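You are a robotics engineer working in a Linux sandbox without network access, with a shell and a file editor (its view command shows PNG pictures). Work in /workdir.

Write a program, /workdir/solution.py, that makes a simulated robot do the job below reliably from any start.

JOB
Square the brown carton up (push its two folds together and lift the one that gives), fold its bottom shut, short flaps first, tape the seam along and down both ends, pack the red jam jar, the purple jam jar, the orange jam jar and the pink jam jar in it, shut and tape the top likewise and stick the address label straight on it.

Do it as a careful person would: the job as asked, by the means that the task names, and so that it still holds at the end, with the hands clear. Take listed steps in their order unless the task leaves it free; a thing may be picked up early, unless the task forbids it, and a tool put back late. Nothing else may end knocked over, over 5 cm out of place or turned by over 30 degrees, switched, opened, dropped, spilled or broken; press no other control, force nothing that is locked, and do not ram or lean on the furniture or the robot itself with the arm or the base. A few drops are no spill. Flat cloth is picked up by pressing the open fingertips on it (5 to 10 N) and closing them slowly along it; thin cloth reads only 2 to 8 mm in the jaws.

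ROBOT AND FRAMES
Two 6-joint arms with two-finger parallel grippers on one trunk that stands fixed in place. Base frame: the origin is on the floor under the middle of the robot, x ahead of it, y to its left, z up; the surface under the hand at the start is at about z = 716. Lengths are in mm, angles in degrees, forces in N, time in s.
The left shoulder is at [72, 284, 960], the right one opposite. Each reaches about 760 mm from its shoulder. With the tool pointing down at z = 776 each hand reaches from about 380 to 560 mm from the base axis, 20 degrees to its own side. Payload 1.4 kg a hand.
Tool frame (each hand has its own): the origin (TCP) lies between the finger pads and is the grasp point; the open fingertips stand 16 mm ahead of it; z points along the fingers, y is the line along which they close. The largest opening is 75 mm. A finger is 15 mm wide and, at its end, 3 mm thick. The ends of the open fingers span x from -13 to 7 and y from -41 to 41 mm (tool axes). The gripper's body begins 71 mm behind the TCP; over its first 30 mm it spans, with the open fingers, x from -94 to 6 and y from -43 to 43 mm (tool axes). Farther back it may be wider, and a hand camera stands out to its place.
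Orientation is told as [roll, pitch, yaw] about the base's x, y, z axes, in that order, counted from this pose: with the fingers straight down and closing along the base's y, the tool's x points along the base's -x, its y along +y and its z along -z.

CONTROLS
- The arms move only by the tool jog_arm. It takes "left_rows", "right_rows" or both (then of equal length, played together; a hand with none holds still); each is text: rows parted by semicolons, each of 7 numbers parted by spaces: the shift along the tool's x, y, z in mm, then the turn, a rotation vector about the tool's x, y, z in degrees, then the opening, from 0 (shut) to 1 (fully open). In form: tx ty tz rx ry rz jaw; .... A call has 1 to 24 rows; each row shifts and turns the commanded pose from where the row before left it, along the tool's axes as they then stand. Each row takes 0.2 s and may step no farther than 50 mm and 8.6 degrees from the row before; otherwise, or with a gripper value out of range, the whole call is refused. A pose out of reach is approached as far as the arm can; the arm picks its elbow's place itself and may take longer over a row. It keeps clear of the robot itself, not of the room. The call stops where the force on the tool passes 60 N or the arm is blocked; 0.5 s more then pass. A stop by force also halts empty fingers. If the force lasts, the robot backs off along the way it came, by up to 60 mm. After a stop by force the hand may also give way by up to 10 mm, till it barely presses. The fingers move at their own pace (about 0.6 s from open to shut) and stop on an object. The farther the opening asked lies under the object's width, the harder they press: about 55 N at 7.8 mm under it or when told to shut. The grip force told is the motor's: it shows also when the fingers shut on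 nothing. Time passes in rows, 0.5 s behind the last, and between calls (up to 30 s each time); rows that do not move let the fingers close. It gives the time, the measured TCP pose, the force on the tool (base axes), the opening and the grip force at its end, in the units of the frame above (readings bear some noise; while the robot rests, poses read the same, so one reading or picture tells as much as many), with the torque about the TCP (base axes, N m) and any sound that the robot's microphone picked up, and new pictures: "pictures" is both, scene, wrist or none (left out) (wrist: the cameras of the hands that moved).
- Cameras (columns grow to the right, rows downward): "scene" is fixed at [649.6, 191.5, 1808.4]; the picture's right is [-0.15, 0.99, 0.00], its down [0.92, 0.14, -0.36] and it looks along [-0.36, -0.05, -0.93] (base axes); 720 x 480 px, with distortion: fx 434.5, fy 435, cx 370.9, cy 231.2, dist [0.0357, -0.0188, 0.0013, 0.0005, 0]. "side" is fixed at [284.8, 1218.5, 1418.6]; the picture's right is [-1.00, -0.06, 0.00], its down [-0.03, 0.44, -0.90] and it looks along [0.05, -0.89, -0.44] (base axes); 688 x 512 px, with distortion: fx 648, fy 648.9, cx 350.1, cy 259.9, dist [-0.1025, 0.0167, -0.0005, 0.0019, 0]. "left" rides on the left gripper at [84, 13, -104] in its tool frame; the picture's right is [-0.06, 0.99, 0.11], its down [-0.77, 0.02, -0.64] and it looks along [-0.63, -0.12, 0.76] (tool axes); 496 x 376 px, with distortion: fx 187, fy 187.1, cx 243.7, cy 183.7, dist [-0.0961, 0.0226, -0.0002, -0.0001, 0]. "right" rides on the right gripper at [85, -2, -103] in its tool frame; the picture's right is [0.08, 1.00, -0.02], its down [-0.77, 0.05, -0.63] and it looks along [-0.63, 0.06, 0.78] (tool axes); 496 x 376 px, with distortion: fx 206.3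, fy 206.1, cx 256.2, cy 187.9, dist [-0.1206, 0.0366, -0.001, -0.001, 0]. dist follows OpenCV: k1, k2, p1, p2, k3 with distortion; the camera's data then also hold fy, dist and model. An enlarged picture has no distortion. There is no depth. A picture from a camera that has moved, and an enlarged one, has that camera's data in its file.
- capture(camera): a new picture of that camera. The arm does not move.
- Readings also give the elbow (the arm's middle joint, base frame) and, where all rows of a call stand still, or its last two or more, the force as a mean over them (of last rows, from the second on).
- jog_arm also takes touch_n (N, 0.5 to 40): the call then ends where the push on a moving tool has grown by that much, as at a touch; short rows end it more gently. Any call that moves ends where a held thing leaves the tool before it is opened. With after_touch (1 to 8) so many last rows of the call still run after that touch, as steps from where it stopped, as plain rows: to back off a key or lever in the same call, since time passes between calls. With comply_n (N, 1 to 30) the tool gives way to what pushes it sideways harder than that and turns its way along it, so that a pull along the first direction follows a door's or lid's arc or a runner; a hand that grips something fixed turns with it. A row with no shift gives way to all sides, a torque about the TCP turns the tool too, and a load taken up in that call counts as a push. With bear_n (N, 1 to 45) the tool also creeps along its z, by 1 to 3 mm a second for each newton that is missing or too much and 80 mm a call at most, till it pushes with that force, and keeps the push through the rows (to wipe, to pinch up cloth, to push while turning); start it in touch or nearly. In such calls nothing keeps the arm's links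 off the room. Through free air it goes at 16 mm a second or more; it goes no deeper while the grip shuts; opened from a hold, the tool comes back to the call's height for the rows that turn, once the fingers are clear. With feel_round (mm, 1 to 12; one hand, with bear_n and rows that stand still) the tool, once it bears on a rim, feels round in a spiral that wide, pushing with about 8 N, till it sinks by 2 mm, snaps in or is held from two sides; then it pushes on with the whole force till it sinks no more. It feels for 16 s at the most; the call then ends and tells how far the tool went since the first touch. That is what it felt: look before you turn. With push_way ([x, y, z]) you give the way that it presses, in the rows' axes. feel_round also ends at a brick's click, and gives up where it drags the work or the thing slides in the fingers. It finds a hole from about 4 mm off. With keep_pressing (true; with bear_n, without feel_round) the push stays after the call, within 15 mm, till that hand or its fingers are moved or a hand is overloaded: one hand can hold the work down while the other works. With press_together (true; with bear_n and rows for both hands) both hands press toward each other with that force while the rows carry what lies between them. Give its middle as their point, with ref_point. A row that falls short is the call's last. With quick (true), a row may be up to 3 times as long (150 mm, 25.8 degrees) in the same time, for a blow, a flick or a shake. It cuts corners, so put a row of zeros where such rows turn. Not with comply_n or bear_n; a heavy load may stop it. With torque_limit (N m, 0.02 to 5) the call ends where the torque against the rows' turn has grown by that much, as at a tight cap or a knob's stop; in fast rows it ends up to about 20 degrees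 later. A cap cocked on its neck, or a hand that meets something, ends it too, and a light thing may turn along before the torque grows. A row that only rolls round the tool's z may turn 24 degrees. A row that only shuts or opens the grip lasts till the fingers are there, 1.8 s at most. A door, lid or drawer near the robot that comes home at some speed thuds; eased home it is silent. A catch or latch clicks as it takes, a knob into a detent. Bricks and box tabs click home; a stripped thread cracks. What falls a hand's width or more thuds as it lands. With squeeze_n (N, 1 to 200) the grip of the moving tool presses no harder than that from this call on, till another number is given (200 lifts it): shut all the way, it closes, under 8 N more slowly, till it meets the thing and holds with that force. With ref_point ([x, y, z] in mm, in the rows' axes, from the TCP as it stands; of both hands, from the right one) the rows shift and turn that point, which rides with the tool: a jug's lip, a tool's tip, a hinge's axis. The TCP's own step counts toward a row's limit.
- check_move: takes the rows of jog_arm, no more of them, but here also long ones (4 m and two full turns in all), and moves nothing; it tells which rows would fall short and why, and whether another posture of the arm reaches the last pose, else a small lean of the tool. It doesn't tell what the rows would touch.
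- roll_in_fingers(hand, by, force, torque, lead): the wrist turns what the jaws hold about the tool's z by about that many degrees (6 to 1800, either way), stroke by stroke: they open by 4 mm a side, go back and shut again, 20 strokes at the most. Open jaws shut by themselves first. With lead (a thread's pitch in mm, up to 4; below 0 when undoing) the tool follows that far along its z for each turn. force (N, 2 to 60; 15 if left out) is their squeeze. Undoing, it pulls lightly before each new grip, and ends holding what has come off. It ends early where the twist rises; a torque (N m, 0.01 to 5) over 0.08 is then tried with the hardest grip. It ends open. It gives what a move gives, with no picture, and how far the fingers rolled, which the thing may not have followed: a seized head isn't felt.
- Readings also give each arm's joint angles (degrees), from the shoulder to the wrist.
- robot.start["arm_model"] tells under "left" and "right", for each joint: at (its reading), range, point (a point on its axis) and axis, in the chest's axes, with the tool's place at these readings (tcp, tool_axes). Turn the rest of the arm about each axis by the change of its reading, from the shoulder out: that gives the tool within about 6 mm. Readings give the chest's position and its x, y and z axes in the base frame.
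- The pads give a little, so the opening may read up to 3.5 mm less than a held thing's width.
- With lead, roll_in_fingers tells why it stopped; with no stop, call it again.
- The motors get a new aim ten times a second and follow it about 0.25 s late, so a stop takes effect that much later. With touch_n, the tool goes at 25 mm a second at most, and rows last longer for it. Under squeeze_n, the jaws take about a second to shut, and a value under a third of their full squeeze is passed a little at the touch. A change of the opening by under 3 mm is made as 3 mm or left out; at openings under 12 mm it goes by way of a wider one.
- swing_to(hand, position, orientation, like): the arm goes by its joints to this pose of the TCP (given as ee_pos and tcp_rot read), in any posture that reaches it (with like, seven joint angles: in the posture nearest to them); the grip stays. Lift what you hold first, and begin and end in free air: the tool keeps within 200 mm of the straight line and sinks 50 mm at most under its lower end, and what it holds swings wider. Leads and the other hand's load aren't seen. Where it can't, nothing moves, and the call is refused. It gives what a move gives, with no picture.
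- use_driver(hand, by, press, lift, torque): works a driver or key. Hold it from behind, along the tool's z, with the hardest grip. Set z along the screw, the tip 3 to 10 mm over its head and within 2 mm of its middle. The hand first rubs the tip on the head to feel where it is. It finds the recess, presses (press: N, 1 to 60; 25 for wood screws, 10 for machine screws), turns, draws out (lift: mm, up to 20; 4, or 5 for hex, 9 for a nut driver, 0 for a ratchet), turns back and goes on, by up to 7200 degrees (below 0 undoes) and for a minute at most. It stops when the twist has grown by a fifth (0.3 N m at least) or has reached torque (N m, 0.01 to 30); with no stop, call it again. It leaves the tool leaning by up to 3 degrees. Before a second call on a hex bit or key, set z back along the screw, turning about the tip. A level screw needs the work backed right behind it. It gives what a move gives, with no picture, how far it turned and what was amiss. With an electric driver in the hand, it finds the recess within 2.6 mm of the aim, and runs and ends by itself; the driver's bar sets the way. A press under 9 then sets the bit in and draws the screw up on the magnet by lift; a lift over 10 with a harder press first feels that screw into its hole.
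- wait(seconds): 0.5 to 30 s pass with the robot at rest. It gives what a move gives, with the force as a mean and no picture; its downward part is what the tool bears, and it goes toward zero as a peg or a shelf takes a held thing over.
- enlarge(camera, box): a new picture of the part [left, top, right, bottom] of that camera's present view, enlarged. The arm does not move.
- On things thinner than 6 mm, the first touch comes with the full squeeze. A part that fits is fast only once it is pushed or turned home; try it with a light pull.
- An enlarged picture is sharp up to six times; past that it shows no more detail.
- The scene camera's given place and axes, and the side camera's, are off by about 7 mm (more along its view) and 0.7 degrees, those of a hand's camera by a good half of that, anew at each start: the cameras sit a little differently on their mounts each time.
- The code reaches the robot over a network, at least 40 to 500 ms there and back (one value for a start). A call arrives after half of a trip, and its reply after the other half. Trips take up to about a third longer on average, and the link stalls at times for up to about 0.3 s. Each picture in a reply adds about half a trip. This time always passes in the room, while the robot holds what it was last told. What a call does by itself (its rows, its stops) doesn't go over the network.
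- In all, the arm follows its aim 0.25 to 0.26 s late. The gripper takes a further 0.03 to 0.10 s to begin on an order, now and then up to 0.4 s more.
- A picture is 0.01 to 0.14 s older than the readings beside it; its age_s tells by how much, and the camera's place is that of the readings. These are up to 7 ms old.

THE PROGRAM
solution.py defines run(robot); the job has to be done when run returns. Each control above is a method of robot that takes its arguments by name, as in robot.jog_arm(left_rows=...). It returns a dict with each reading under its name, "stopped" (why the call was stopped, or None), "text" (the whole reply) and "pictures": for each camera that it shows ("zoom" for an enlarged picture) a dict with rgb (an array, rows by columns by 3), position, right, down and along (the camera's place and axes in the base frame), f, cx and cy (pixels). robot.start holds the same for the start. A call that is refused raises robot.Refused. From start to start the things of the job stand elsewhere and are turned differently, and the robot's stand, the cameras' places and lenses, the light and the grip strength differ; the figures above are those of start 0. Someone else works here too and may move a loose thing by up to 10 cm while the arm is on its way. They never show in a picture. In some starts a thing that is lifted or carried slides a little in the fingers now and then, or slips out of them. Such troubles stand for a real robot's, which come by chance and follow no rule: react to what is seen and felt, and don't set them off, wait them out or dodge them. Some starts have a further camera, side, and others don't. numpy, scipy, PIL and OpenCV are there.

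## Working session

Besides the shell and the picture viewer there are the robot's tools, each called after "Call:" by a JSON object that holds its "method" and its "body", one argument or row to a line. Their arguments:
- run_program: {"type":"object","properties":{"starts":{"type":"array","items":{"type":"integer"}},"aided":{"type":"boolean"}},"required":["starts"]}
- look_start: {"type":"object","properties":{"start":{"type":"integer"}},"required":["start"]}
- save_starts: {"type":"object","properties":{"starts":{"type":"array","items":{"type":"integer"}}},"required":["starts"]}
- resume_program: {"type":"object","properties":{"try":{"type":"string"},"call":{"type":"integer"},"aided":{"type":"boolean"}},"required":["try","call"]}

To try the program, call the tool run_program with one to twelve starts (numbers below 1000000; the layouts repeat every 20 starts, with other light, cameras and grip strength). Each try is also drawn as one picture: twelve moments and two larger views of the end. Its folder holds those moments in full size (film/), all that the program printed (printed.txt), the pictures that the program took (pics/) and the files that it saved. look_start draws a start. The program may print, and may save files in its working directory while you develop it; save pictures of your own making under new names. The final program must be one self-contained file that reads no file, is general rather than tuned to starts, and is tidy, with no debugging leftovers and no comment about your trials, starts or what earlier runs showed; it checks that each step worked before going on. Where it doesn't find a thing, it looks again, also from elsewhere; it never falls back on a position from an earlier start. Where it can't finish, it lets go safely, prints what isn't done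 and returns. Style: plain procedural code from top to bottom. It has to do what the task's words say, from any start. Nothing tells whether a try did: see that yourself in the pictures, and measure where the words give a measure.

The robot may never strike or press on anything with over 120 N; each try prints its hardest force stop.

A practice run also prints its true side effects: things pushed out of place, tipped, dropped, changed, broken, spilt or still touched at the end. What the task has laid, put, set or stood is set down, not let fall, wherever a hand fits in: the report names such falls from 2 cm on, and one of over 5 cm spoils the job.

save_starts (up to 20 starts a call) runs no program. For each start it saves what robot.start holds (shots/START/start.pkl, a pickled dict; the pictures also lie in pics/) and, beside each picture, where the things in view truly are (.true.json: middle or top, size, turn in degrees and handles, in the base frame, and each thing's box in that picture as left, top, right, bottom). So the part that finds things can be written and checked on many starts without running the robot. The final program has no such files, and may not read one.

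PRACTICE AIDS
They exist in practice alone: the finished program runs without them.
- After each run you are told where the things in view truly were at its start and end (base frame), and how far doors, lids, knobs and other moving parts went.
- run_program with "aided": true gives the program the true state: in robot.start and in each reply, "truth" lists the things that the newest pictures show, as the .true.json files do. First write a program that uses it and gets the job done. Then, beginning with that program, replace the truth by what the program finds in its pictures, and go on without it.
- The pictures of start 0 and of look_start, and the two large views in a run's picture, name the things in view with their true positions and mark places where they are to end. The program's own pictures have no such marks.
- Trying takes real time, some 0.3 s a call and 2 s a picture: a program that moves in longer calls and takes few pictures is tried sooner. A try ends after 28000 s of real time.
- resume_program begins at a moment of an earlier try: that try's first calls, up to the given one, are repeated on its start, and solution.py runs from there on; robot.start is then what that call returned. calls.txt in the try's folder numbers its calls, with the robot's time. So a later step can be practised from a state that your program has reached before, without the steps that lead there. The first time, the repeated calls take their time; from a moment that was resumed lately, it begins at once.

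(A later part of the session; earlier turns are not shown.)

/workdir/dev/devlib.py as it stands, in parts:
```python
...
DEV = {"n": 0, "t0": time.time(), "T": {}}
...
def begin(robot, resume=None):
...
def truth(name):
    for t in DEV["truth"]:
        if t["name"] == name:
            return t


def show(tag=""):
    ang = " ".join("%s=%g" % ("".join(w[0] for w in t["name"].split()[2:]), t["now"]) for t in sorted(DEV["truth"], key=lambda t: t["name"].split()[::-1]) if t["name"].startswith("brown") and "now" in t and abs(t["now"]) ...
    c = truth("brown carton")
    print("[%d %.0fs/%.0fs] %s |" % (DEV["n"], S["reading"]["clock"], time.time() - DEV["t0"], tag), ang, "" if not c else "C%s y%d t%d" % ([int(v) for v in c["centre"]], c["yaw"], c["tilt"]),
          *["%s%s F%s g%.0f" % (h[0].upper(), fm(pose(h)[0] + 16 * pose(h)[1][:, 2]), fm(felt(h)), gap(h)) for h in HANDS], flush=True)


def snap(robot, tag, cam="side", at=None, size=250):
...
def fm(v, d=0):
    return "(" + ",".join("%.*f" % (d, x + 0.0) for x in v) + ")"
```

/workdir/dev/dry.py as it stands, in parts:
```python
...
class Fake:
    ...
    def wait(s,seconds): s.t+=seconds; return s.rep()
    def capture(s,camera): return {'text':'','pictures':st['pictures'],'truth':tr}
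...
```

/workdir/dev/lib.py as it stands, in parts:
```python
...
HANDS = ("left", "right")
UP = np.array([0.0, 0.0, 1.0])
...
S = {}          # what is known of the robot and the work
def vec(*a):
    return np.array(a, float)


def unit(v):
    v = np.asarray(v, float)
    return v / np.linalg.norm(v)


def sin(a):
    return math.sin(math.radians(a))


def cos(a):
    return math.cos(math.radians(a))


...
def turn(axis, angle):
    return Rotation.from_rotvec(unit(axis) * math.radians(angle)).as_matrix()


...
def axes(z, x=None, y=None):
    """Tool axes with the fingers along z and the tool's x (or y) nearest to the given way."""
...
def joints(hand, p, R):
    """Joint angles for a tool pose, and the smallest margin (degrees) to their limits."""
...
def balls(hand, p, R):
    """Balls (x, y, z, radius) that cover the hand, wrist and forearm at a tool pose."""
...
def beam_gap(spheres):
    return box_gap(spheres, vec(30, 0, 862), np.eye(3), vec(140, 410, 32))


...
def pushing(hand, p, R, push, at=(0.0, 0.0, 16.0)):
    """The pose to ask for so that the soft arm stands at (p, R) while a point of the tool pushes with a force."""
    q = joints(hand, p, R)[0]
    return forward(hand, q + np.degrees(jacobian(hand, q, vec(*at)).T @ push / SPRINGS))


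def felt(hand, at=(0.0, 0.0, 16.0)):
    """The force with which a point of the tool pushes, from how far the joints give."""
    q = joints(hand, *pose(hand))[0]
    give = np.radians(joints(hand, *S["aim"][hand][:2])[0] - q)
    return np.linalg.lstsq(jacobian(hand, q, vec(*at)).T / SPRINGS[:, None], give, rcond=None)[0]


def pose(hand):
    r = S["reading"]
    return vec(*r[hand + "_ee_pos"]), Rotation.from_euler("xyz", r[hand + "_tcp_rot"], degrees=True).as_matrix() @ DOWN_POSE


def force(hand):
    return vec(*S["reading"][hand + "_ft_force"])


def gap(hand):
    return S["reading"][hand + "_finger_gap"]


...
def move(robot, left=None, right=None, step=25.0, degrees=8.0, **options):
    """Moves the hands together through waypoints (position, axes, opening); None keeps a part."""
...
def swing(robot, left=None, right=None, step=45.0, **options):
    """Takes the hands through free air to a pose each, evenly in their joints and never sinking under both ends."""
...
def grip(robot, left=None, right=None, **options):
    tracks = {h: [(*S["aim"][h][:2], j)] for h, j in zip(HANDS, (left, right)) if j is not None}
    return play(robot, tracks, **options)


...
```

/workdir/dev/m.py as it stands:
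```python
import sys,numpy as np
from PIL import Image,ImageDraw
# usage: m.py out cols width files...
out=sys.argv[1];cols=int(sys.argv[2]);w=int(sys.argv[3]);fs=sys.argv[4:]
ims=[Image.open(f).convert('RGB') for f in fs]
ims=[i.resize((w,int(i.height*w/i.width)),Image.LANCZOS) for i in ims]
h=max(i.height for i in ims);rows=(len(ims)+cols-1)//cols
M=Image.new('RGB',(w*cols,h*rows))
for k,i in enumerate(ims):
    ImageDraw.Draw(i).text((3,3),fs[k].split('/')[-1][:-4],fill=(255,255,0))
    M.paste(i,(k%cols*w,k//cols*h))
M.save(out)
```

Call:
{"method": "resume_program", "body": {
  "try": "014_start8",
  "call": 6,
  "aided": true
}}

```text
start 8: the program ran to its end; ended at 29 s after 12 calls; force stops 0; side effects: jam carton front bottom is still touched; picture: runs/017_start8/film.png
truly, at the start (base frame, mm): brown carton middle [490.0, 56.0, 728.0], turned -92.0 degrees; jam jar middle [404.0, -410.0, 764.0], turned 81.0 degrees; brown carton inside top [448.0, 58.0, 805.0], turned -92.0 degrees; jam jar middle [425.0, -314.0, 764.0], turned 14.0 degrees; jam jar middle [522.0, -363.0, 764.0], turned -23.0 degrees; jam jar middle [469.0, -422.0, 764.0], turned -18.0 degrees; address label middle [417.0, 453.0, 802.0], turned -76.0 degrees; hand towel middle [326.0, -770.0, 887.0], its own corners [[190.0, -1007.0, 887.0], [488.0, -983.0, 887.0], [457.0, -541.0, 887.0], [159.0, -565.0, 887.0]], 100% lying open; soap bar drawer middle [352.0, -704.0, 782.0], slid to 0.0 (shut 0.0, open 270.0); label feeder middle [442.0, 459.0, 764.0], turned -76.0 degrees; red tape gun middle [457.0, 305.0, 755.0], turned -5.0 degrees; jar tray middle [469.0, -369.0, 733.0], turned -112.0 degrees; brown carton left bottom flap middle [408.0, 84.0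, 735.0], turned to 0.0 degrees (shut 90.0, open 0.0)
truly, at the end (base frame, mm): jam jar middle [404.0, -410.0, 764.0], turned 81.0 degrees; brown carton inside top [478.0, 69.0, 805.0], turned -96.0 degrees; jam jar middle [425.0, -314.0, 764.0], turned 14.0 degrees; jam jar middle [522.0, -363.0, 764.0], turned -23.0 degrees; jam jar middle [469.0, -422.0, 764.0], turned -18.0 degrees; address label middle [417.0, 453.0, 802.0], turned -76.0 degrees; brown carton front bottom flap middle [434.0, 73.0, 728.0], turned to -0.1 degrees (shut 90.0, open 0.0); brown carton left bottom flap middle [440.0, 98.0, 735.0], turned to 0.4 degrees (shut 90.0, open 0.0); brown carton back bottom flap middle [419.0, -76.0, 737.0], turned to 0.5 degrees (shut 90.0, open 0.0); brown carton right bottom flap middle [420.0, -101.0, 731.0], turned to -0.1 degrees (shut 90.0, open 0.0); brown carton left wall middle [522.0, 90.0, 735.0], turned to 2.0 degrees (shut 90.0, open 0.0); brown carton back wall middle [505.0, -84.0, 737.0], turned to 178.0 degrees (shut 90.0, open 0.0); brown carton right wall middle [502.0, -110.0, 731.0], turned to 2.0 degrees (shut 90.0, open 0.0); jar tray middle [469.0, -369.0, 733.0], turned -112.0 degrees; brown carton front top flap middle [605.0, 56.0, 728.0], turned to 0.1 degrees (shut 90.0, open 0.0); brown carton left top flap middle [604.0, 81.0, 735.0], turned to 0.0 degrees (shut 90.0, open 0.0)
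truly, parts that move: soap bar drawer slides from 0 (shut) to 270 (open) mm: 0 at the start, 0 to 0 on the way, 0 at the end; brown carton left bottom flap turns from 90 (shut) to 0 (open) degrees: 0 at the start, 0 to 0.4 on the way, 0.4 at the end; brown carton front bottom flap turns from 90 (shut) to 0 (open) degrees: 0 at the start, -0.1 to 0 on the way, -0.1 at the end; brown carton right wall turns from 90 (shut) to 0 (open) degrees: 2 at the start, 2 to 2 on the way, 2 at the end; brown carton right bottom flap turns from 90 (shut) to 0 (open) degrees: -0 at the start, -0.1 to -0 on the way, -0.1 at the end; brown carton back wall turns from 90 (shut) to 0 (open) degrees: 178 at the start, 178 to 178 on the way, 178 at the end; brown carton back bottom flap turns from 90 (shut) to 0 (open) degrees: 0 at the start, 0 to 0.5 on the way, 0.5 at the end; brown carton right top flap turns from 90 (shut) to 0 (open) degrees: -0 at the start, -0 to -0 on the way, -0 at the end
[7 15s/13s] pressed | bw=178 lw=2 rw=2 C[508, 53, 728] y-94 t0 L(387,34,721) F(4,-0,-7) g0 R(457,-204,754) F(-0,0,-1) g0
[10 20s/22s] pushed | bw=178 lw=2 rw=2  L(390,39,722) F(3,-1,-6) g0 R(382,-178,729) F(0,4,-1) g0
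[11 21s/25s] arc 5 | bw=178 lw=2 rw=2  L(393,44,724) F(2,-2,-7) g0 R(384,-171,735) F(-0,4,5) g0
[12 22s/27s] arc 10 | bw=178 lw=2 rw=2  L(392,43,721) F(2,-1,-6) g0 R(389,-149,761) F(-0,1,1) g0
[13 24s/29s] arc 15 | bw=178 lw=2 rw=2  L(392,43,721) F(2,-1,-6) g0 R(390,-146,772) F(-0,0,1) g0
[14 25s/31s] arc 20 | bw=178 lw=2 rw=2  L(392,43,721) F(2,-1,-6) g0 R(390,-141,785) F(-0,0,1) g0
[15 26s/33s] arc 25 | bw=178 lw=2 rw=2  L(392,43,721) F(2,-1,-6) g0 R(391,-135,799) F(0,1,0) g0
[16 28s/34s] arc 30 | bw=178 lw=2 rw=2  L(392,42,721) F(2,-1,-6) g0 R(388,-128,810) F(0,0,1) g0
[18 29s/37s] released | bw=178 lw=2 rw=2  L(392,42,721) F(2,-1,-6) g0 R(383,-219,812) F(0,-0,-0) g0
```

```bash
cd /workdir && cat > dev/e6.py <<'E'
def tip(p,R,at=(0,0,16)): return p-R@vec(*at)
def frame():
    t=truth('brown carton'); u=vec(cos(t['yaw']),sin(t['yaw']),0)
    return vec(*t['centre'][:2],726),u,np.cross(UP,u)
def run(robot):
    robot=begin(robot)
    c=vec(490,56,726); u=vec(cos(-92),sin(-92),0); v=np.cross(UP,u)
    RL=axes(-UP*cos(42)+v*sin(42),x=-u)
    RR=axes(-UP*cos(12)+v*sin(12),x=u-v)
    pl=c+u*115-v*140; pr=c+u*225+v*10
    swing(robot,left=(tip(pl+UP*60,RL),RL,0.0),right=(tip(pr+UP*60,RR),RR,0.0))
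    move(robot,left=(tip(pl-UP*9,RL),RL),right=[(tip(pr,RR),RR),pushing('right',tip(pr+UP*3,RR),RR,-UP*20)],step=10)
    z0=pose('left')[0][2]; show('table')
    a=S['aim']['left'][0].copy(); a[2]=z0+4
    move(robot,left=[(a,),(a+v*32,)],step=4); show('against')
    p0=pose('left')[0]
    for a in range(10,61,10):
        d=UP*cos(a)+v*sin(a)
        move(robot,left=pushing('left',p0+76*(v*(1-cos(a))+UP*sin(a)),RL,v*4+d*3),step=5); show('arc %d'%a)
    snap(robot,'up','side',c+u*75-v*80,150)
    robot.capture(camera='side')
    move(robot,left=(pose('left')[0]-v*70-UP*10,RL),step=8); show('off')
    snap(robot,'off','side',c+u*75-v*80,150)
    robot.wait(seconds=10); show('later')
E
./mk dev/e6.py && python3 dev/dry.py 8
```

```text
   !! ARMS call 9 2 / 3 -2
   !! ARMS call 12 0 / 9 2
dry time 35
```

```bash
cd /workdir && sed -i 's/RR=axes(-UP\*cos(12)+v\*sin(12),x=u-v)/RR=axes(-UP*cos(15)-u*sin(15),x=-v+u*0.3)/' dev/e6.py && ./mk dev/e6.py && python3 dev/dry.py 8
```

```text
dry time 34
```

Call:
{"method": "run_program", "body": {
  "starts": [8],
  "aided": true
}}

```text
start 8: the program ran to its end; ended at 34 s after 14 calls; force stops 0; side effects: jam carton back is still touched; picture: runs/018_start8/film.png
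truly, at the start (base frame, mm): brown carton middle [490.0, 56.0, 728.0], turned -92.0 degrees; jam jar middle [404.0, -410.0, 764.0], turned 81.0 degrees; brown carton inside top [448.0, 58.0, 805.0], turned -92.0 degrees; jam jar middle [425.0, -314.0, 764.0], turned 14.0 degrees; jam jar middle [522.0, -363.0, 764.0], turned -23.0 degrees; jam jar middle [469.0, -422.0, 764.0], turned -18.0 degrees; address label middle [417.0, 453.0, 802.0], turned -76.0 degrees; hand towel middle [326.0, -770.0, 887.0], its own corners [[190.0, -1007.0, 887.0], [488.0, -983.0, 887.0], [457.0, -541.0, 887.0], [159.0, -565.0, 887.0]], 100% lying open; soap bar drawer middle [352.0, -704.0, 782.0], slid to 0.0 (shut 0.0, open 270.0); label feeder middle [442.0, 459.0, 764.0], turned -76.0 degrees; red tape gun middle [457.0, 305.0, 755.0], turned -5.0 degrees; jar tray middle [469.0, -369.0, 733.0], turned -112.0 degrees; brown carton left bottom flap middle [408.0, 84.0, 735.0], turned to 0.0 degrees (shut 90.0, open 0.0)
truly, at the end (base frame, mm): brown carton middle [505.0, 57.0, 732.0], turned -95.0 degrees; jam jar middle [404.0, -410.0, 764.0], turned 81.0 degrees; brown carton inside top [463.0, 59.0, 808.0], turned -95.0 degrees; jam jar middle [425.0, -314.0, 764.0], turned 14.0 degrees; jam jar middle [522.0, -363.0, 764.0], turned -23.0 degrees; jam jar middle [469.0, -422.0, 764.0], turned -18.0 degrees; address label middle [417.0, 453.0, 802.0], turned -76.0 degrees; brown carton right wall middle [489.0, -117.0, 728.0], turned to 2.0 degrees (shut 90.0, open 0.0); brown carton back wall middle [491.0, -92.0, 736.0], turned to 178.0 degrees (shut 90.0, open 0.0); brown carton right top flap middle [571.0, -124.0, 728.0], turned to 0.1 degrees (shut 90.0, open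 0.0); brown carton back bottom flap middle [410.0, -85.0, 754.0], turned to -28.5 degrees (shut 90.0, open 0.0); brown carton back top flap middle [577.0, -100.0, 736.0], turned to 0.0 degrees (shut 90.0, open 0.0); brown carton right bottom flap middle [407.0, -109.0, 728.0], turned to 0.0 degrees (shut 90.0, open 0.0); brown carton front bottom flap middle [419.0, 65.0, 732.0], turned to -0.0 degrees (shut 90.0, open 0.0); brown carton left bottom flap middle [425.0, 90.0, 739.0], turned to 0.0 degrees (shut 90.0, open 0.0); jar tray middle [469.0, -369.0, 733.0], turned -112.0 degrees
truly, parts that move: soap bar drawer slides from 0 (shut) to 270 (open) mm: 0 at the start, 0 to 0 on the way, 0 at the end; brown carton left bottom flap turns from 90 (shut) to 0 (open) degrees: 0 at the start, 0 to 0 on the way, 0 at the end; brown carton right wall turns from 90 (shut) to 0 (open) degrees: 2 at the start, 2 to 2 on the way, 2 at the end; brown carton back wall turns from 90 (shut) to 0 (open) degrees: 178 at the start, 178 to 178 on the way, 178 at the end; brown carton back bottom flap turns from 90 (shut) to 0 (open) degrees: 0 at the start, -60.2 to 0.4 on the way, -28.5 at the end; brown carton right top flap turns from 90 (shut) to 0 (open) degrees: -0 at the start, -0 to 0.1 on the way, 0.1 at the end; brown carton right bottom flap turns from 90 (shut) to 0 (open) degrees: -0 at the start, -0 to -0 on the way, 0 at the end; brown carton back top flap turns from 90 (shut) to 0 (open) degrees: 0 at the start, 0 to 0 on the way, 0 at the end
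[2 7s/8s] table | bw=178 rw=2 C[490, 56, 732] y-92 t2 L(346,-54,720) F(1,0,-1) g0 R(493,-171,734) F(0,1,-22) g0
[3 10s/13s] against | bw=178 rw=2 C[490, 56, 732] y-92 t2 L(368,-56,722) F(3,-0,-2) g0 R(493,-171,734) F(0,1,-22) g0
[4 12s/17s] arc 10 | bbf=-8.7 bw=178 rw=2 C[491, 56, 732] y-92 t2 L(371,-56,735) F(4,-0,3) g0 R(493,-170,734) F(0,1,-22) g0
[5 14s/19s] arc 20 | bbf=-15.6 bw=178 lw=2 rw=2 C[500, 57, 732] y-94 t2 L(377,-52,744) F(2,-1,5) g0 R(494,-169,734) F(0,1,-22) g0
[6 15s/21s] arc 30 | bbf=-24.9 bw=178 lw=2 rw=2 C[504, 57, 732] y-95 t2 L(383,-50,756) F(2,-1,5) g0 R(494,-169,734) F(0,1,-22) g0
[7 16s/23s] arc 40 | bbf=-38 bw=178 lw=2 rw=2 C[504, 57, 732] y-95 t2 L(392,-51,770) F(3,-1,3) g0 R(494,-169,734) F(0,1,-22) g0
[8 17s/25s] arc 50 | bbf=-49.1 bw=178 lw=2 rw=2 C[505, 57, 732] y-95 t2 L(402,-52,781) F(4,-1,3) g0 R(494,-169,734) F(0,1,-22) g0
[9 19s/27s] arc 60 | bbf=-60.2 bw=178 lw=2 rw=2 C[505, 57, 732] y-95 t2 L(415,-53,789) F(3,-1,2) g0 R(494,-169,734) F(0,1,-22) g0
[12 22s/34s] off | bbf=-28.5 bw=178 rw=2 C[505, 57, 732] y-95 t2 L(346,-51,779) F(-1,-0,0) g0 R(494,-169,734) F(0,1,-22) g0
[14 22s/47s] later | bbf=-28.5 bw=178 rw=2 C[505, 57, 732] y-95 t2 L(346,-51,779) F(-1,-0,0) g0 R(494,-169,734) F(0,1,-22) g0
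```

```bash
cd /workdir && cat > dev/e6.py <<'E'
def tip(p,R,at=(0,0,16)): return p-R@vec(*at)
def frame():
    t=truth('brown carton'); u=vec(cos(t['yaw']),sin(t['yaw']),0)
    return vec(*t['centre'][:2],726),u,np.cross(UP,u)
def run(robot):
    robot=begin(robot,('018_start8',12))
    c,u,v=frame()
    RL=axes(-UP*cos(50)+v*sin(50),x=-u)
    RR=axes(-UP*cos(15)-u*sin(15),x=-v)
    pl=c+u*78-v*88-UP*2; pr=c+u*268-v*88
    move(robot,left=[(tip(pl,RL)-RL[:,2]*60-UP*15,RL),(tip(pl,RL)+UP*8,RL),(tip(pl,RL)-UP*6,RL)],step=10); show('in')
    move(robot,left=pushing('left',*pose('left'),-UP*22),right=(pose('right')[0]+UP*30,RR),step=15); show('pressed')
    move(robot,right=[(tip(pr+UP*25,RR),RR),(tip(pr-UP*3,RR),),(tip(pr-u*30-UP*2,RR),)],step=10); show('touch')
    p0=pose('right')[0]
    for a in (2,8,16,24,35,50,65):
        move(robot,right=pushing('right',p0+150*(u*(cos(a)-1)+UP*(sin(a)-sin(2))),RR,-u*np.interp(a,[10,45],[11,6])+UP*np.interp(a,[2,14,40],[0,2,0])),step=6)
        show('arc %d'%(a))
    snap(robot,'up','side',c+u*75,300)
    robot.capture(camera='side')
    move(robot,right=(pose('right')[0]+u*70,RR))
    show('released')
E
./mk dev/e6.py && python3 dev/dry.py 8
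```

```text
dry time 27
```

Call:
{"method": "resume_program", "body": {
  "try": "018_start8",
  "call": 12,
  "aided": true
}}

```text
start 8: the program ran to its end; ended at 47 s after 13 calls; force stops 0; side effects: jam carton front bottom is still touched; picture: runs/019_start8/film.png
truly, at the start (base frame, mm): brown carton middle [490.0, 56.0, 728.0], turned -92.0 degrees; jam jar middle [404.0, -410.0, 764.0], turned 81.0 degrees; brown carton inside top [448.0, 58.0, 805.0], turned -92.0 degrees; jam jar middle [425.0, -314.0, 764.0], turned 14.0 degrees; jam jar middle [522.0, -363.0, 764.0], turned -23.0 degrees; jam jar middle [469.0, -422.0, 764.0], turned -18.0 degrees; address label middle [417.0, 453.0, 802.0], turned -76.0 degrees; hand towel middle [326.0, -770.0, 887.0], its own corners [[190.0, -1007.0, 887.0], [488.0, -983.0, 887.0], [457.0, -541.0, 887.0], [159.0, -565.0, 887.0]], 100% lying open; soap bar drawer middle [352.0, -704.0, 782.0], slid to 0.0 (shut 0.0, open 270.0); label feeder middle [442.0, 459.0, 764.0], turned -76.0 degrees; red tape gun middle [457.0, 305.0, 755.0], turned -5.0 degrees; jar tray middle [469.0, -369.0, 733.0], turned -112.0 degrees; brown carton left bottom flap middle [408.0, 84.0, 735.0], turned to 0.0 degrees (shut 90.0, open 0.0)
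truly, at the end (base frame, mm): brown carton middle [503.0, 66.0, 728.0], turned -94.0 degrees; jam jar middle [404.0, -410.0, 764.0], turned 81.0 degrees; brown carton inside top [461.0, 69.0, 805.0], turned -94.0 degrees; jam jar middle [425.0, -314.0, 764.0], turned 14.0 degrees; jam jar middle [522.0, -363.0, 764.0], turned -23.0 degrees; jam jar middle [469.0, -422.0, 764.0], turned -18.0 degrees; address label middle [417.0, 453.0, 802.0], turned -76.0 degrees; brown carton right bottom flap middle [410.0, -98.0, 757.0], turned to -1.2 degrees (shut 90.0, open 0.0); brown carton back bottom flap middle [412.0, -66.0, 808.0], turned to -27.4 degrees (shut 90.0, open 0.0); brown carton front bottom flap middle [417.0, 72.0, 728.0], turned to -0.1 degrees (shut 90.0, open 0.0); brown carton left bottom flap middle [423.0, 103.0, 761.0], turned to 0.0 degrees (shut 90.0, open 0.0); brown carton back wall middle [494.0, -71.0, 791.0], turned to 156.9 degrees (shut 90.0, open 0.0); brown carton right wall middle [492.0, -103.0, 758.0], turned to 23.1 degrees (shut 90.0, open 0.0); brown carton left wall middle [505.0, 98.0, 761.0], turned to 23.1 degrees (shut 90.0, open 0.0); brown carton back top flap middle [581.0, -77.0, 791.0], turned to 0.0 degrees (shut 90.0, open 0.0); brown carton right top flap middle [575.0, -108.0, 758.0], turned to 0.1 degrees (shut 90.0, open 0.0)
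truly, parts that move: soap bar drawer slides from 0 (shut) to 270 (open) mm: 0 at the start, 0 to 0 on the way, 0 at the end; brown carton left bottom flap turns from 90 (shut) to 0 (open) degrees: 0 at the start, 0 to 0 on the way, 0 at the end; brown carton right wall turns from 90 (shut) to 0 (open) degrees: 2 at the start, 2 to 71 on the way, 23.1 at the end; brown carton back wall turns from 90 (shut) to 0 (open) degrees: 178 at the start, 109 to 178 on the way, 156.9 at the end; brown carton back bottom flap turns from 90 (shut) to 0 (open) degrees: 0 at the start, -60.2 to 0.4 on the way, -27.4 at the end; brown carton right top flap turns from 90 (shut) to 0 (open) degrees: -0 at the start, -0 to 0.1 on the way, 0.1 at the end; brown carton right bottom flap turns from 90 (shut) to 0 (open) degrees: -0 at the start, -10.7 to 3.1 on the way, -1.2 at the end; brown carton back top flap turns from 90 (shut) to 0 (open) degrees: 0 at the start, 0 to 0 on the way, 0 at the end
[13 26s/33s] in | bbf=-28.5 bw=178 lw=2 rw=2 C[505, 57, 732] y-95 t2 L(409,-13,720) F(2,-0,-1) g0 R(494,-169,734) F(0,1,-22) g0
[14 28s/37s] pressed | bbf=-28.5 bw=178 lw=2 rw=2 C[505, 58, 728] y-95 t0 L(405,-8,714) F(0,-0,-21) g0 R(492,-166,760) F(-0,-1,2) g0
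[15 32s/43s] touch | bbf=-27.9 bw=178 lw=2 rw=2 C[505, 58, 728] y-95 t0 L(405,-8,714) F(0,0,-21) g0 R(395,-184,729) F(0,4,-4) g0
[16 35s/46s] arc 2 | bbf=-26.9 bw=177.8 lw=2.2 rw=2.2 C[505, 58, 728] y-95 t0 L(405,-8,714) F(-0,0,-21) g0 R(395,-179,730) F(1,10,-0) g0
[17 36s/49s] arc 8 | bbf=-26.9 bw=172 lw=8 rw=8 C[505, 58, 728] y-95 t0 L(405,-8,714) F(-0,0,-21) g0 R(395,-178,745) F(1,10,1) g0
[18 38s/51s] arc 16 | bbf=-26.9 rbf=1.8 bw=162.9 lw=17.1 rw=17.1 C[505, 58, 728] y-95 t0 L(405,-8,714) F(-0,0,-21) g0 R(396,-174,768) F(1,9,1) g0
[19 39s/53s] arc 24 | bbf=-26.9 rbf=3.1 bw=155.1 lw=24.9 rw=24.9 C[505, 58, 729] y-95 t1 L(405,-8,714) F(-0,0,-21) g0 R(396,-166,788) F(1,9,-0) g0
[20 40s/56s] arc 35 | bbf=-26.9 bw=142.4 lw=37.6 rw=37.6 C[505, 58, 729] y-95 t1 L(405,-8,714) F(-0,0,-21) g0 R(397,-152,813) F(1,7,-1) g0
[21 42s/59s] arc 50 | bbf=-26.9 rbf=-3.7 bw=127.5 lw=52.5 rw=52.5 C[504, 62, 729] y-95 t1 L(405,-8,715) F(1,0,-21) g0 R(400,-127,839) F(1,5,0) g0
[22 44s/62s] arc 65 | bbf=-26.9 rbf=-10.7 bw=109 lw=71 rw=71 C[503, 66, 729] y-94 t1 L(405,-5,715) F(0,-0,-21) g0 R(406,-90,861) F(0,5,0) g0
[25 46s/68s] released | bbf=-27.4 rbf=-1.2 bw=156.9 lw=23.1 rw=23.1 C[503, 66, 728] y-94 t0 L(405,-5,715) F(0,-0,-21) g0 R(401,-159,860) F(-0,-0,1) g0
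```

```bash
cd /workdir && cat > dev/e6.py <<'E'
def tip(p,R,at=(0,0,16)): return p-R@vec(*at)
def frame():
    t=truth('brown carton'); u=vec(cos(t['yaw']),sin(t['yaw']),0)
    return vec(*t['centre'][:2],726),u,np.cross(UP,u)
def run(robot):
    robot=begin(robot,('019_start8',25))
    c,u,v=frame()
    RL=axes(-UP*cos(52)+v*sin(52),x=-u)
    RR=axes(-UP*cos(30)-u*sin(30),x=-v+u*.5)
    pl=c-u*10-v*88-UP*2; hinge=c+u*100
    def arc(a): return hinge+150*(u*cos(a)+UP*sin(a))
    move(robot,left=[(pose('left')[0]+UP*16,RL),(tip(pl,RL)+UP*8,RL),(tip(pl,RL)-UP*6,RL)],right=(tip(arc(23)+u*25-UP*12,RR),RR),step=12); show('in')
    move(robot,left=pushing('left',*pose('left'),-UP*22),step=15)
    def go(a):
        s=np.interp(a,[40,90],[0,1]); r=unit(arc(a)-hinge); n=np.cross(r,v)
        return pushing('right',tip(arc(a)-(1-s)*(UP*12+u*5)-s*r*20,RR),RR,-u*6*(1-s)+n*s*4)
    move(robot,right=[go(a) for a in range(23,121,8)],step=12); show('119')
    move(robot,right=[go(a) for a in range(111,78,-8)]+[(tip(arc(60)+u*70-UP*12,RR),RR)],step=12); show('rel')
    move(robot,right=[go(a) for a in range(60,141,8)],step=12); show('140')
    snap(robot,'up','side',c+UP*70,300)
    robot.capture(camera='side')
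    move(robot,right=[go(a) for a in range(132,78,-8)]+[(tip(arc(70)+u*70-UP*12,RR),RR)],step=12); show('rel')
    move(robot,right=[go(a) for a in range(76,141,8)],step=12); show('140')
    robot.wait(seconds=20)
    move(robot,right=[go(a) for a in range(132,78,-8)]+[(tip(arc(70)+u*70-UP*12,RR),RR)],step=12); show('rel')
    robot.wait(seconds=15); show('later')
E
./mk dev/e6.py && python3 dev/dry.py 8
```

```text
   !! LIMIT call 31 right 26 / 29 [497.2  55.  828.6] [30.8 79.8 14.1 67.7 64.7 14.7] -2.2
   !! LIMIT call 35 right 1 / 25 [497.2  55.  828.6] [30.8 79.8 14.1 67.7 64.7 14.7] -2.2
   !! LIMIT call 37 right 23 / 26 [497.2  55.  828.6] [30.8 79.8 14.1 67.7 64.7 14.7] -2.2
   !! LIMIT call 40 right 1 / 25 [497.2  55.  828.6] [30.8 79.8 14.1 67.7 64.7 14.7] -2.2
dry time 86
```

```bash
cd /workdir && sed -i 's/RR=axes(-UP\*cos(30)-u\*sin(30),x=-v+u\*.5)/RR=axes(-UP*cos(36)-u*sin(36),x=-v+u*.5)/' dev/e6.py && ./mk dev/e6.py && python3 dev/dry.py 8
```

```text
dry time 85
```

Call:
{"method": "resume_program", "body": {
  "try": "019_start8",
  "call": 25,
  "aided": true
}}

```text
start 8: the program ran to its end; ended at 130 s after 17 calls; force stops 0; side effects: jam carton front bottom is still touched; picture: runs/020_start8/film.png
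truly, at the start (base frame, mm): brown carton middle [490.0, 56.0, 728.0], turned -92.0 degrees; jam jar middle [404.0, -410.0, 764.0], turned 81.0 degrees; brown carton inside top [448.0, 58.0, 805.0], turned -92.0 degrees; jam jar middle [425.0, -314.0, 764.0], turned 14.0 degrees; jam jar middle [522.0, -363.0, 764.0], turned -23.0 degrees; jam jar middle [469.0, -422.0, 764.0], turned -18.0 degrees; address label middle [417.0, 453.0, 802.0], turned -76.0 degrees; hand towel middle [326.0, -770.0, 887.0], its own corners [[190.0, -1007.0, 887.0], [488.0, -983.0, 887.0], [457.0, -541.0, 887.0], [159.0, -565.0, 887.0]], 100% lying open; soap bar drawer middle [352.0, -704.0, 782.0], slid to 0.0 (shut 0.0, open 270.0); label feeder middle [442.0, 459.0, 764.0], turned -76.0 degrees; red tape gun middle [457.0, 305.0, 755.0], turned -5.0 degrees; jar tray middle [469.0, -369.0, 733.0], turned -112.0 degrees; brown carton left bottom flap middle [408.0, 84.0, 735.0], turned to 0.0 degrees (shut 90.0, open 0.0)
truly, at the end (base frame, mm): brown carton middle [503.0, 73.0, 728.0], turned -97.0 degrees; jam jar middle [404.0, -410.0, 764.0], turned 81.0 degrees; brown carton inside top [462.0, 78.0, 805.0], turned -97.0 degrees; jam jar middle [425.0, -314.0, 764.0], turned 14.0 degrees; jam jar middle [522.0, -363.0, 764.0], turned -23.0 degrees; jam jar middle [469.0, -422.0, 764.0], turned -18.0 degrees; address label middle [417.0, 453.0, 802.0], turned -76.0 degrees; brown carton front bottom flap middle [418.0, 84.0, 728.0], turned to -0.0 degrees (shut 90.0, open 0.0); brown carton right bottom flap middle [409.0, -15.0, 805.0], turned to -1.2 degrees (shut 90.0, open 0.0); brown carton left bottom flap middle [435.0, 187.0, 805.0], turned to -0.0 degrees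 (shut 90.0, open 0.0); brown carton right wall middle [491.0, -25.0, 805.0], turned to 92.3 degrees (shut 90.0, open 0.0); brown carton right top flap middle [572.0, -36.0, 805.0], turned to 0.1 degrees (shut 90.0, open 0.0); brown carton back bottom flap middle [423.0, 90.0, 899.0], turned to -27.4 degrees (shut 90.0, open 0.0); brown carton left wall middle [517.0, 177.0, 805.0], turned to 92.3 degrees (shut 90.0, open 0.0); brown carton back wall middle [504.0, 79.0, 882.0], turned to 87.7 degrees (shut 90.0, open 0.0); brown carton front top flap middle [589.0, 62.0, 728.0], turned to 0.0 degrees (shut 90.0, open 0.0)
truly, parts that move: soap bar drawer slides from 0 (shut) to 270 (open) mm: 0 at the start, 0 to 0 on the way, 0 at the end; brown carton left bottom flap turns from 90 (shut) to 0 (open) degrees: 0 at the start, 0 to 0 on the way, -0 at the end; brown carton right wall turns from 90 (shut) to 0 (open) degrees: 2 at the start, 2 to 135 on the way, 92.3 at the end; brown carton back wall turns from 90 (shut) to 0 (open) degrees: 178 at the start, 45 to 178 on the way, 87.7 at the end; brown carton right top flap turns from 90 (shut) to 0 (open) degrees: 0.1 at the start, 0.1 to 0.1 on the way, 0.1 at the end; brown carton back bottom flap turns from 90 (shut) to 0 (open) degrees: -28.5 at the start, -28.5 to -26.9 on the way, -27.4 at the end; brown carton back top flap turns from 90 (shut) to 0 (open) degrees: 0 at the start, 0 to 0 on the way, 0 at the end; brown carton right bottom flap turns from 90 (shut) to 0 (open) degrees: 0 at the start, -10.7 to 3.1 on the way, -1.2 at the end
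[26 52s/50s] in | bbf=-27.4 rbf=-1.2 bw=157.4 lw=22.6 rw=22.6 C[504, 71, 728] y-98 t0 L(415,83,719) F(2,-0,-1) g0 R(485,-194,775) F(-0,0,-0) g0
[29 61s/66s] 119 | bbf=-27.4 rbf=-1.2 bw=55 rw=125 C[503, 72, 728] y-97 t0 L(408,87,713) F(2,1,-21) g0 R(499,39,841) F(-0,1,-1) g0
[30 66s/74s] rel | bbf=-27.4 rbf=-1.2 bw=116.7 lw=63.3 rw=63.3 C[503, 72, 728] y-97 t0 L(408,87,713) F(2,1,-21) g0 R(486,-176,843) F(-0,-1,1) g0
[32 73s/85s] 140 | bbf=-27.4 rbf=-1.2 bw=45 rw=135 C[503, 72, 728] y-97 t0 L(408,87,713) F(1,1,-21) g0 R(500,62,830) F(2,7,-8) g0
[36 81s/97s] rel | bbf=-27.4 rbf=-1.2 bw=95.7 lw=84.3 rw=84.3 C[503, 72, 728] y-97 t0 L(408,87,713) F(2,1,-21) g0 R(488,-152,854) F(-0,-1,0) g0
[38 87s/107s] 140 | bbf=-27.4 rbf=-1.2 bw=45 rw=135 C[503, 72, 728] y-97 t0 L(409,87,713) F(2,1,-21) g0 R(500,63,830) F(2,7,-8) g0
[41 114s/143s] rel | bbf=-27.4 rbf=-1.2 bw=87.7 lw=92.3 rw=92.3 C[503, 73, 728] y-97 t0 L(409,87,714) F(2,1,-21) g0 R(488,-152,853) F(0,-1,1) g0
[42 114s/162s] later | bbf=-27.4 rbf=-1.2 bw=87.7 lw=92.3 rw=92.3 C[503, 73, 728] y-97 t0 L(409,87,714) F(2,1,-21) g0 R(488,-152,853) F(0,-1,1) g0
```

```bash
cd /workdir && ls runs/002_start2/my runs/003_start2/my runs/002_start2/pics runs/003_start2/pics 2>/dev/null | grep -v -E 'pkl|json' | tr '\n' ' '; ls out; cat dev/gun0.py | head -30
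```

```text
runs/002_start2/pics: 000_left.png 000_right.png 000_scene.png 000_side.png 001_zoom.png 002_zoom.png 003_zoom.png 004_zoom.png 005_zoom.png 006_zoom.png 007_zoom.png 008_zoom.png 010_side.png  runs/003_start2/pics: 000_left.png 000_right.png 000_scene.png 000_side.png 020_right.png 020_scene.png 040_right.png 040_scene.png a.png
b.png
m0.png
m1.png
m2.png
m3.png
s.png
import sys,json; sys.path.insert(0,'/workdir/dev')
from lib import *
from PIL import Image
cam={k:(np.array(v) if isinstance(v,list) else v) for k,v in json.load(open('runs/002_start2/pics/005_zoom.json')).items()}
im=np.array(Image.open('runs/002_start2/pics/005_zoom.png').convert('RGB'))
outs=[]
for z in (718+53,718+44,718+2):
    x,y=np.meshgrid(np.arange(-180,190,1/3),np.arange(90,-90,-1/3))
    uv=project(cam,np.stack([x+530,y+320,0*x+z],-1).reshape(-1,3)).reshape(*x.shape,2).astype(np.float32)
    o=cv2.remap(im,uv[...,0],uv[...,1],cv2.INTER_CUBIC)
    for k in range(-180,190,20): o[::4,(k+180)*3]=(255,255,0); cv2.putText(o,str(k),((k+180)*3,12),0,.4,(255,255,255))
    for k in range(-80,90,20): o[(90-k)*3,::4]=(255,255,0); cv2.putText(o,str(k),(0,(90-k)*3),0,.4,(255,255,255))
    outs.append(o)
Image.fromarray(np.vstack(outs[:1])).save('/workdir/out/b.png')
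```

```bash
cd /workdir && python3 dev/m.py out/a.png 3 480 runs/002_start2/pics/00[1-8]_zoom.png
```

```text
(no output)
```

View /workdir/out/a.png

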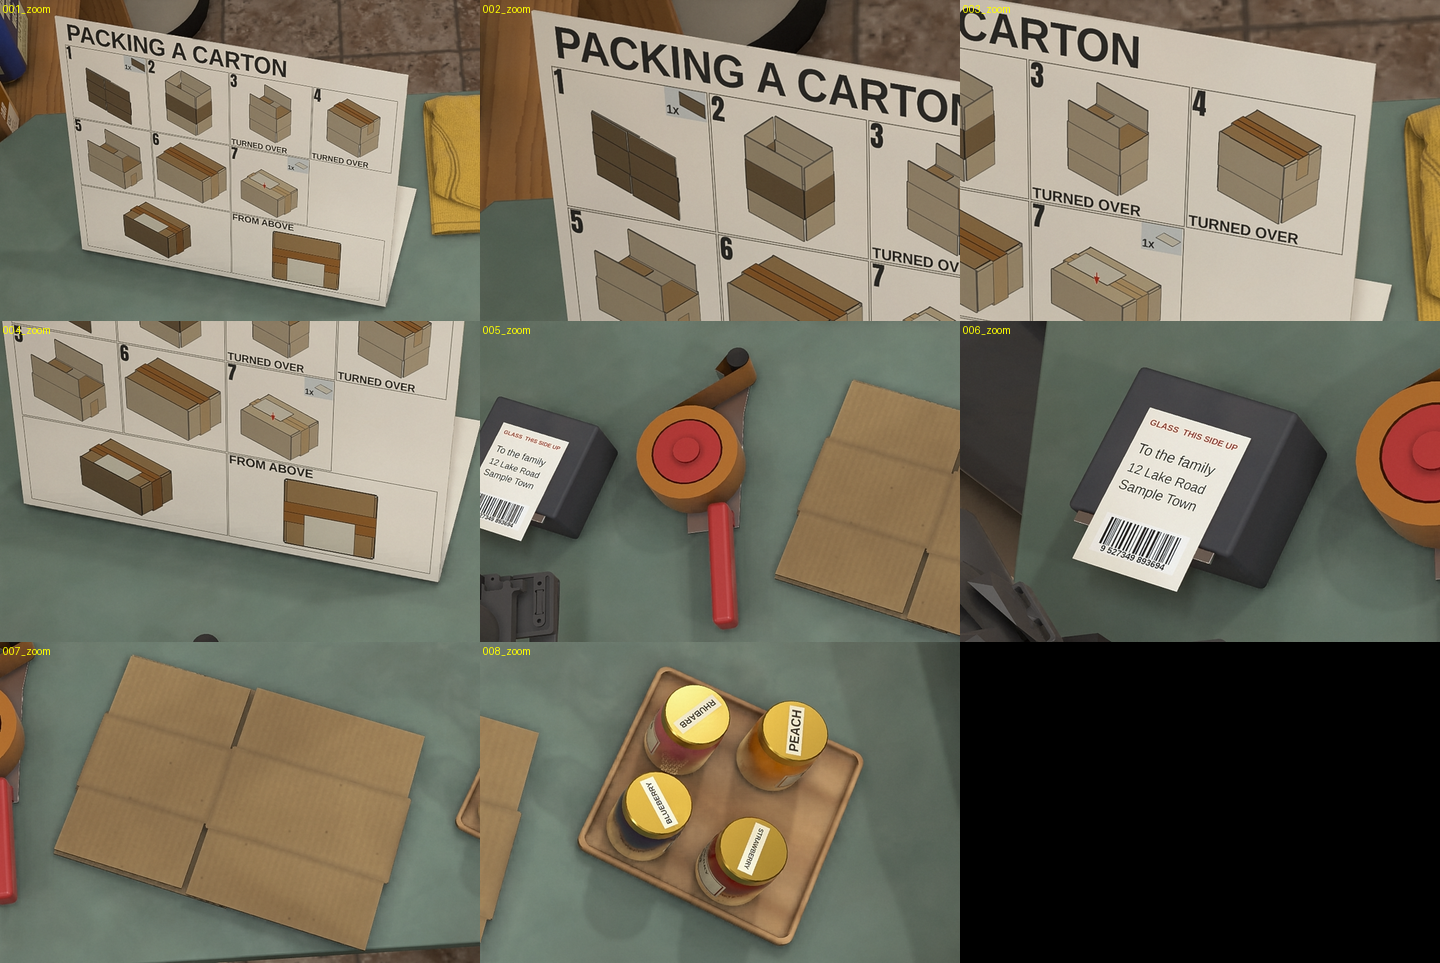

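View /workdir/out/b.png

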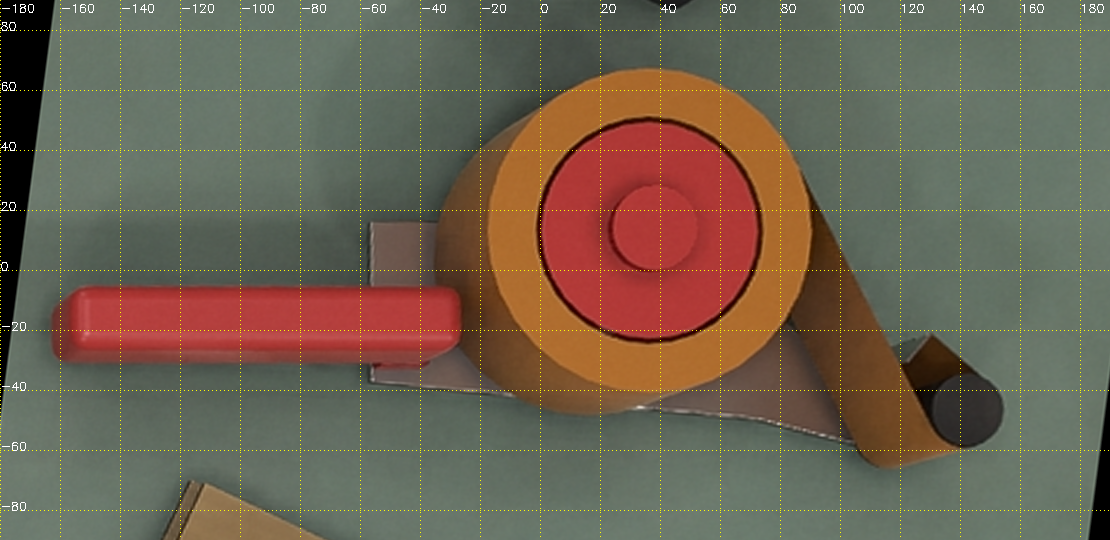

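```bash
cd /workdir && cat > dev/s1.py <<'E'
import sys; sys.path.insert(0,'/workdir/dev')
from lib import *
ROLLER=vec(141.5,-50.5,0)
def tool(roller,t,beta,delta,gxp=-60,flip=False):
    gx=-UP*sin(beta)-t*cos(beta); gy=UP*cos(beta)-t*sin(beta); G=np.column_stack([gx,gy,np.cross(gx,gy)])
    Rg=axes(vec(sin(delta),0,-cos(delta)),x=vec(1 if flip else -1,0,0))
    return roller+G@(vec(gxp,-17,-4)-ROLLER),G@Rg
if __name__=='__main__':
  for hand in HANDS:
   for flip in (False,True):
    for delta in (0,20,40):
      out=[]
      for az in range(0,360,15):
        t=vec(cos(az),sin(az),0); best=(-99,)
        for cx in (330,380,430,480):
            m=99
            for H in (100,176):
                c=vec(cx,0,720+H)
                for s,z,b in ((-116,-50,92),(-116,12,92),(-60,12,85),(40,12,55),(116,12,30),(116,-60,30),(116,-60,55)):
                    p,R=tool(c+t*s+UP*z,t,b,delta,flip=flip)
                    m=min(m,joints(hand,p,R)[1],beam_gap(balls(hand,p,R))/2)
            best=max(best,(m,cx))
        if best[0]>0: out.append('%d:%d@%d'%(az,*best))
      print(hand,'flip' if flip else 'dflt',delta,' '.join(out))
E
python3 dev/s1.py
```

```text
left dflt 0 
left dflt 20 
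left dflt 40 
left flip 0 15:6@380 30:19@430 45:24@480 60:17@480 75:1@480
left flip 20 30:5@380 45:21@430 60:32@480 75:30@480
left flip 40 45:9@330 60:20@430
right dflt 0 
right dflt 20 
right dflt 40 
right flip 0 105:6@480
right flip 20 120:7@480 135:2@480
right flip 40 
```

```bash
cd /workdir && cat > dev/e7.py <<'E'
def tip(p,R,at=(0,0,16)): return p-R@vec(*at)
ROLLER=vec(141.5,-50.5,0)
def gshow(tag):
    t=truth('red tape gun'); p,R=pose('left')
    s=''
    if t: s='gun %s y%d t%d in hand c%s h%s'%(fm(t['centre']),t['yaw'],t['tilt'],fm(R.T@(vec(*t['centre'])-p)),fm(R.T@(vec(*t['handles'][0])-p)))
    if 'roller' in S: s+=' roller %s F%s'%(fm(p+R@S['roller']),fm(felt('left',S['roller']),1))
    print('[%d] %s'%(DEV['n'],tag),s,'gap %.1f'%gap('left'),fm(force('left')),[x for x in DEV['truth'] if 'tape' in x['name'] and 'gun' not in x['name']])
def run(robot):
    robot=begin(robot)
    g=vec(457,305,755-5); G=turn(UP,-5)
    R=G@axes(vec(sin(10),0,-cos(10)),x=vec(-1,0,0)); a=vec(-66,-17,-2)
    swing(robot,left=(g+G@a+UP*80,R,0.7))
    move(robot,left=(g+G@a,R),step=15); grip(robot,left=0); gshow('gripped')
    piv=g+G@vec(20,0,0); T=turn(UP,60)
    way=[(piv+turn(UP,k)@(g+G@a-piv)+UP*25,turn(UP,k)@R) for k in range(0,61,6)]
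    move(robot,left=way[0],step=8); gshow('lifted')
    move(robot,left=way[1:]+[(way[-1][0]-UP*25,)],step=12); grip(robot,left=0.7); gshow('turned')
    g=piv+T@(g-piv); G=T@G
    Rg=axes(vec(sin(10),0,-cos(10)),x=vec(1,0,0)); a=vec(-44,-17,-3)
    move(robot,left=(pose('left')[0]+UP*80,))
    swing(robot,left=(g+G@a+UP*80,G@Rg,0.7)); robot.capture(camera='left'); gshow('above')
    t=truth('red tape gun'); g=vec(*t['centre'])-UP*5; G=turn(UP,t['yaw'])
    move(robot,left=[(g+G@a+UP*50,G@Rg),(g+G@a,G@Rg)],step=15); grip(robot,left=0); gshow('gripped')
    S['roller']=Rg.T@(ROLLER-a); S['Rg']=Rg
    move(robot,left=(g+G@a+UP*150,),step=15); gshow('lifted')
    t=vec(cos(40),sin(40),0)
    def at(roller,beta):
        gx=-UP*sin(beta)-t*cos(beta); gy=UP*cos(beta)-t*sin(beta); R=np.column_stack([gx,gy,np.cross(gx,gy)])@Rg
        return roller-R@S['roller'],R
    r0=vec(420,-30,750)
    swing(robot,left=at(r0+UP*60,80),step=25); gshow('upright')
    snap(robot,'up','side',r0+UP*150,250)
    snap(robot,'up','left')
E
./mk dev/e7.py && python3 dev/dry.py 8
```

```text
   !! LIMIT call 10 left 7 / 12 [411.7 291.9 797. ] [  -0.4   17.   134.5   18.6   90.8 -175.4] -57.4
   !! LIMIT call 12 left 10 / 11 [411.7 291.9 897. ] [  -0.4    3.1  123.4   43.5   90.8 -175.4] -57.4
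   !! LIMIT call 13 left 0 / 26 [421.3 276.5 899.5] [  -1.8    3.3  123.6   40.4   91.3 -169. ] -51.0
dry time 34
```

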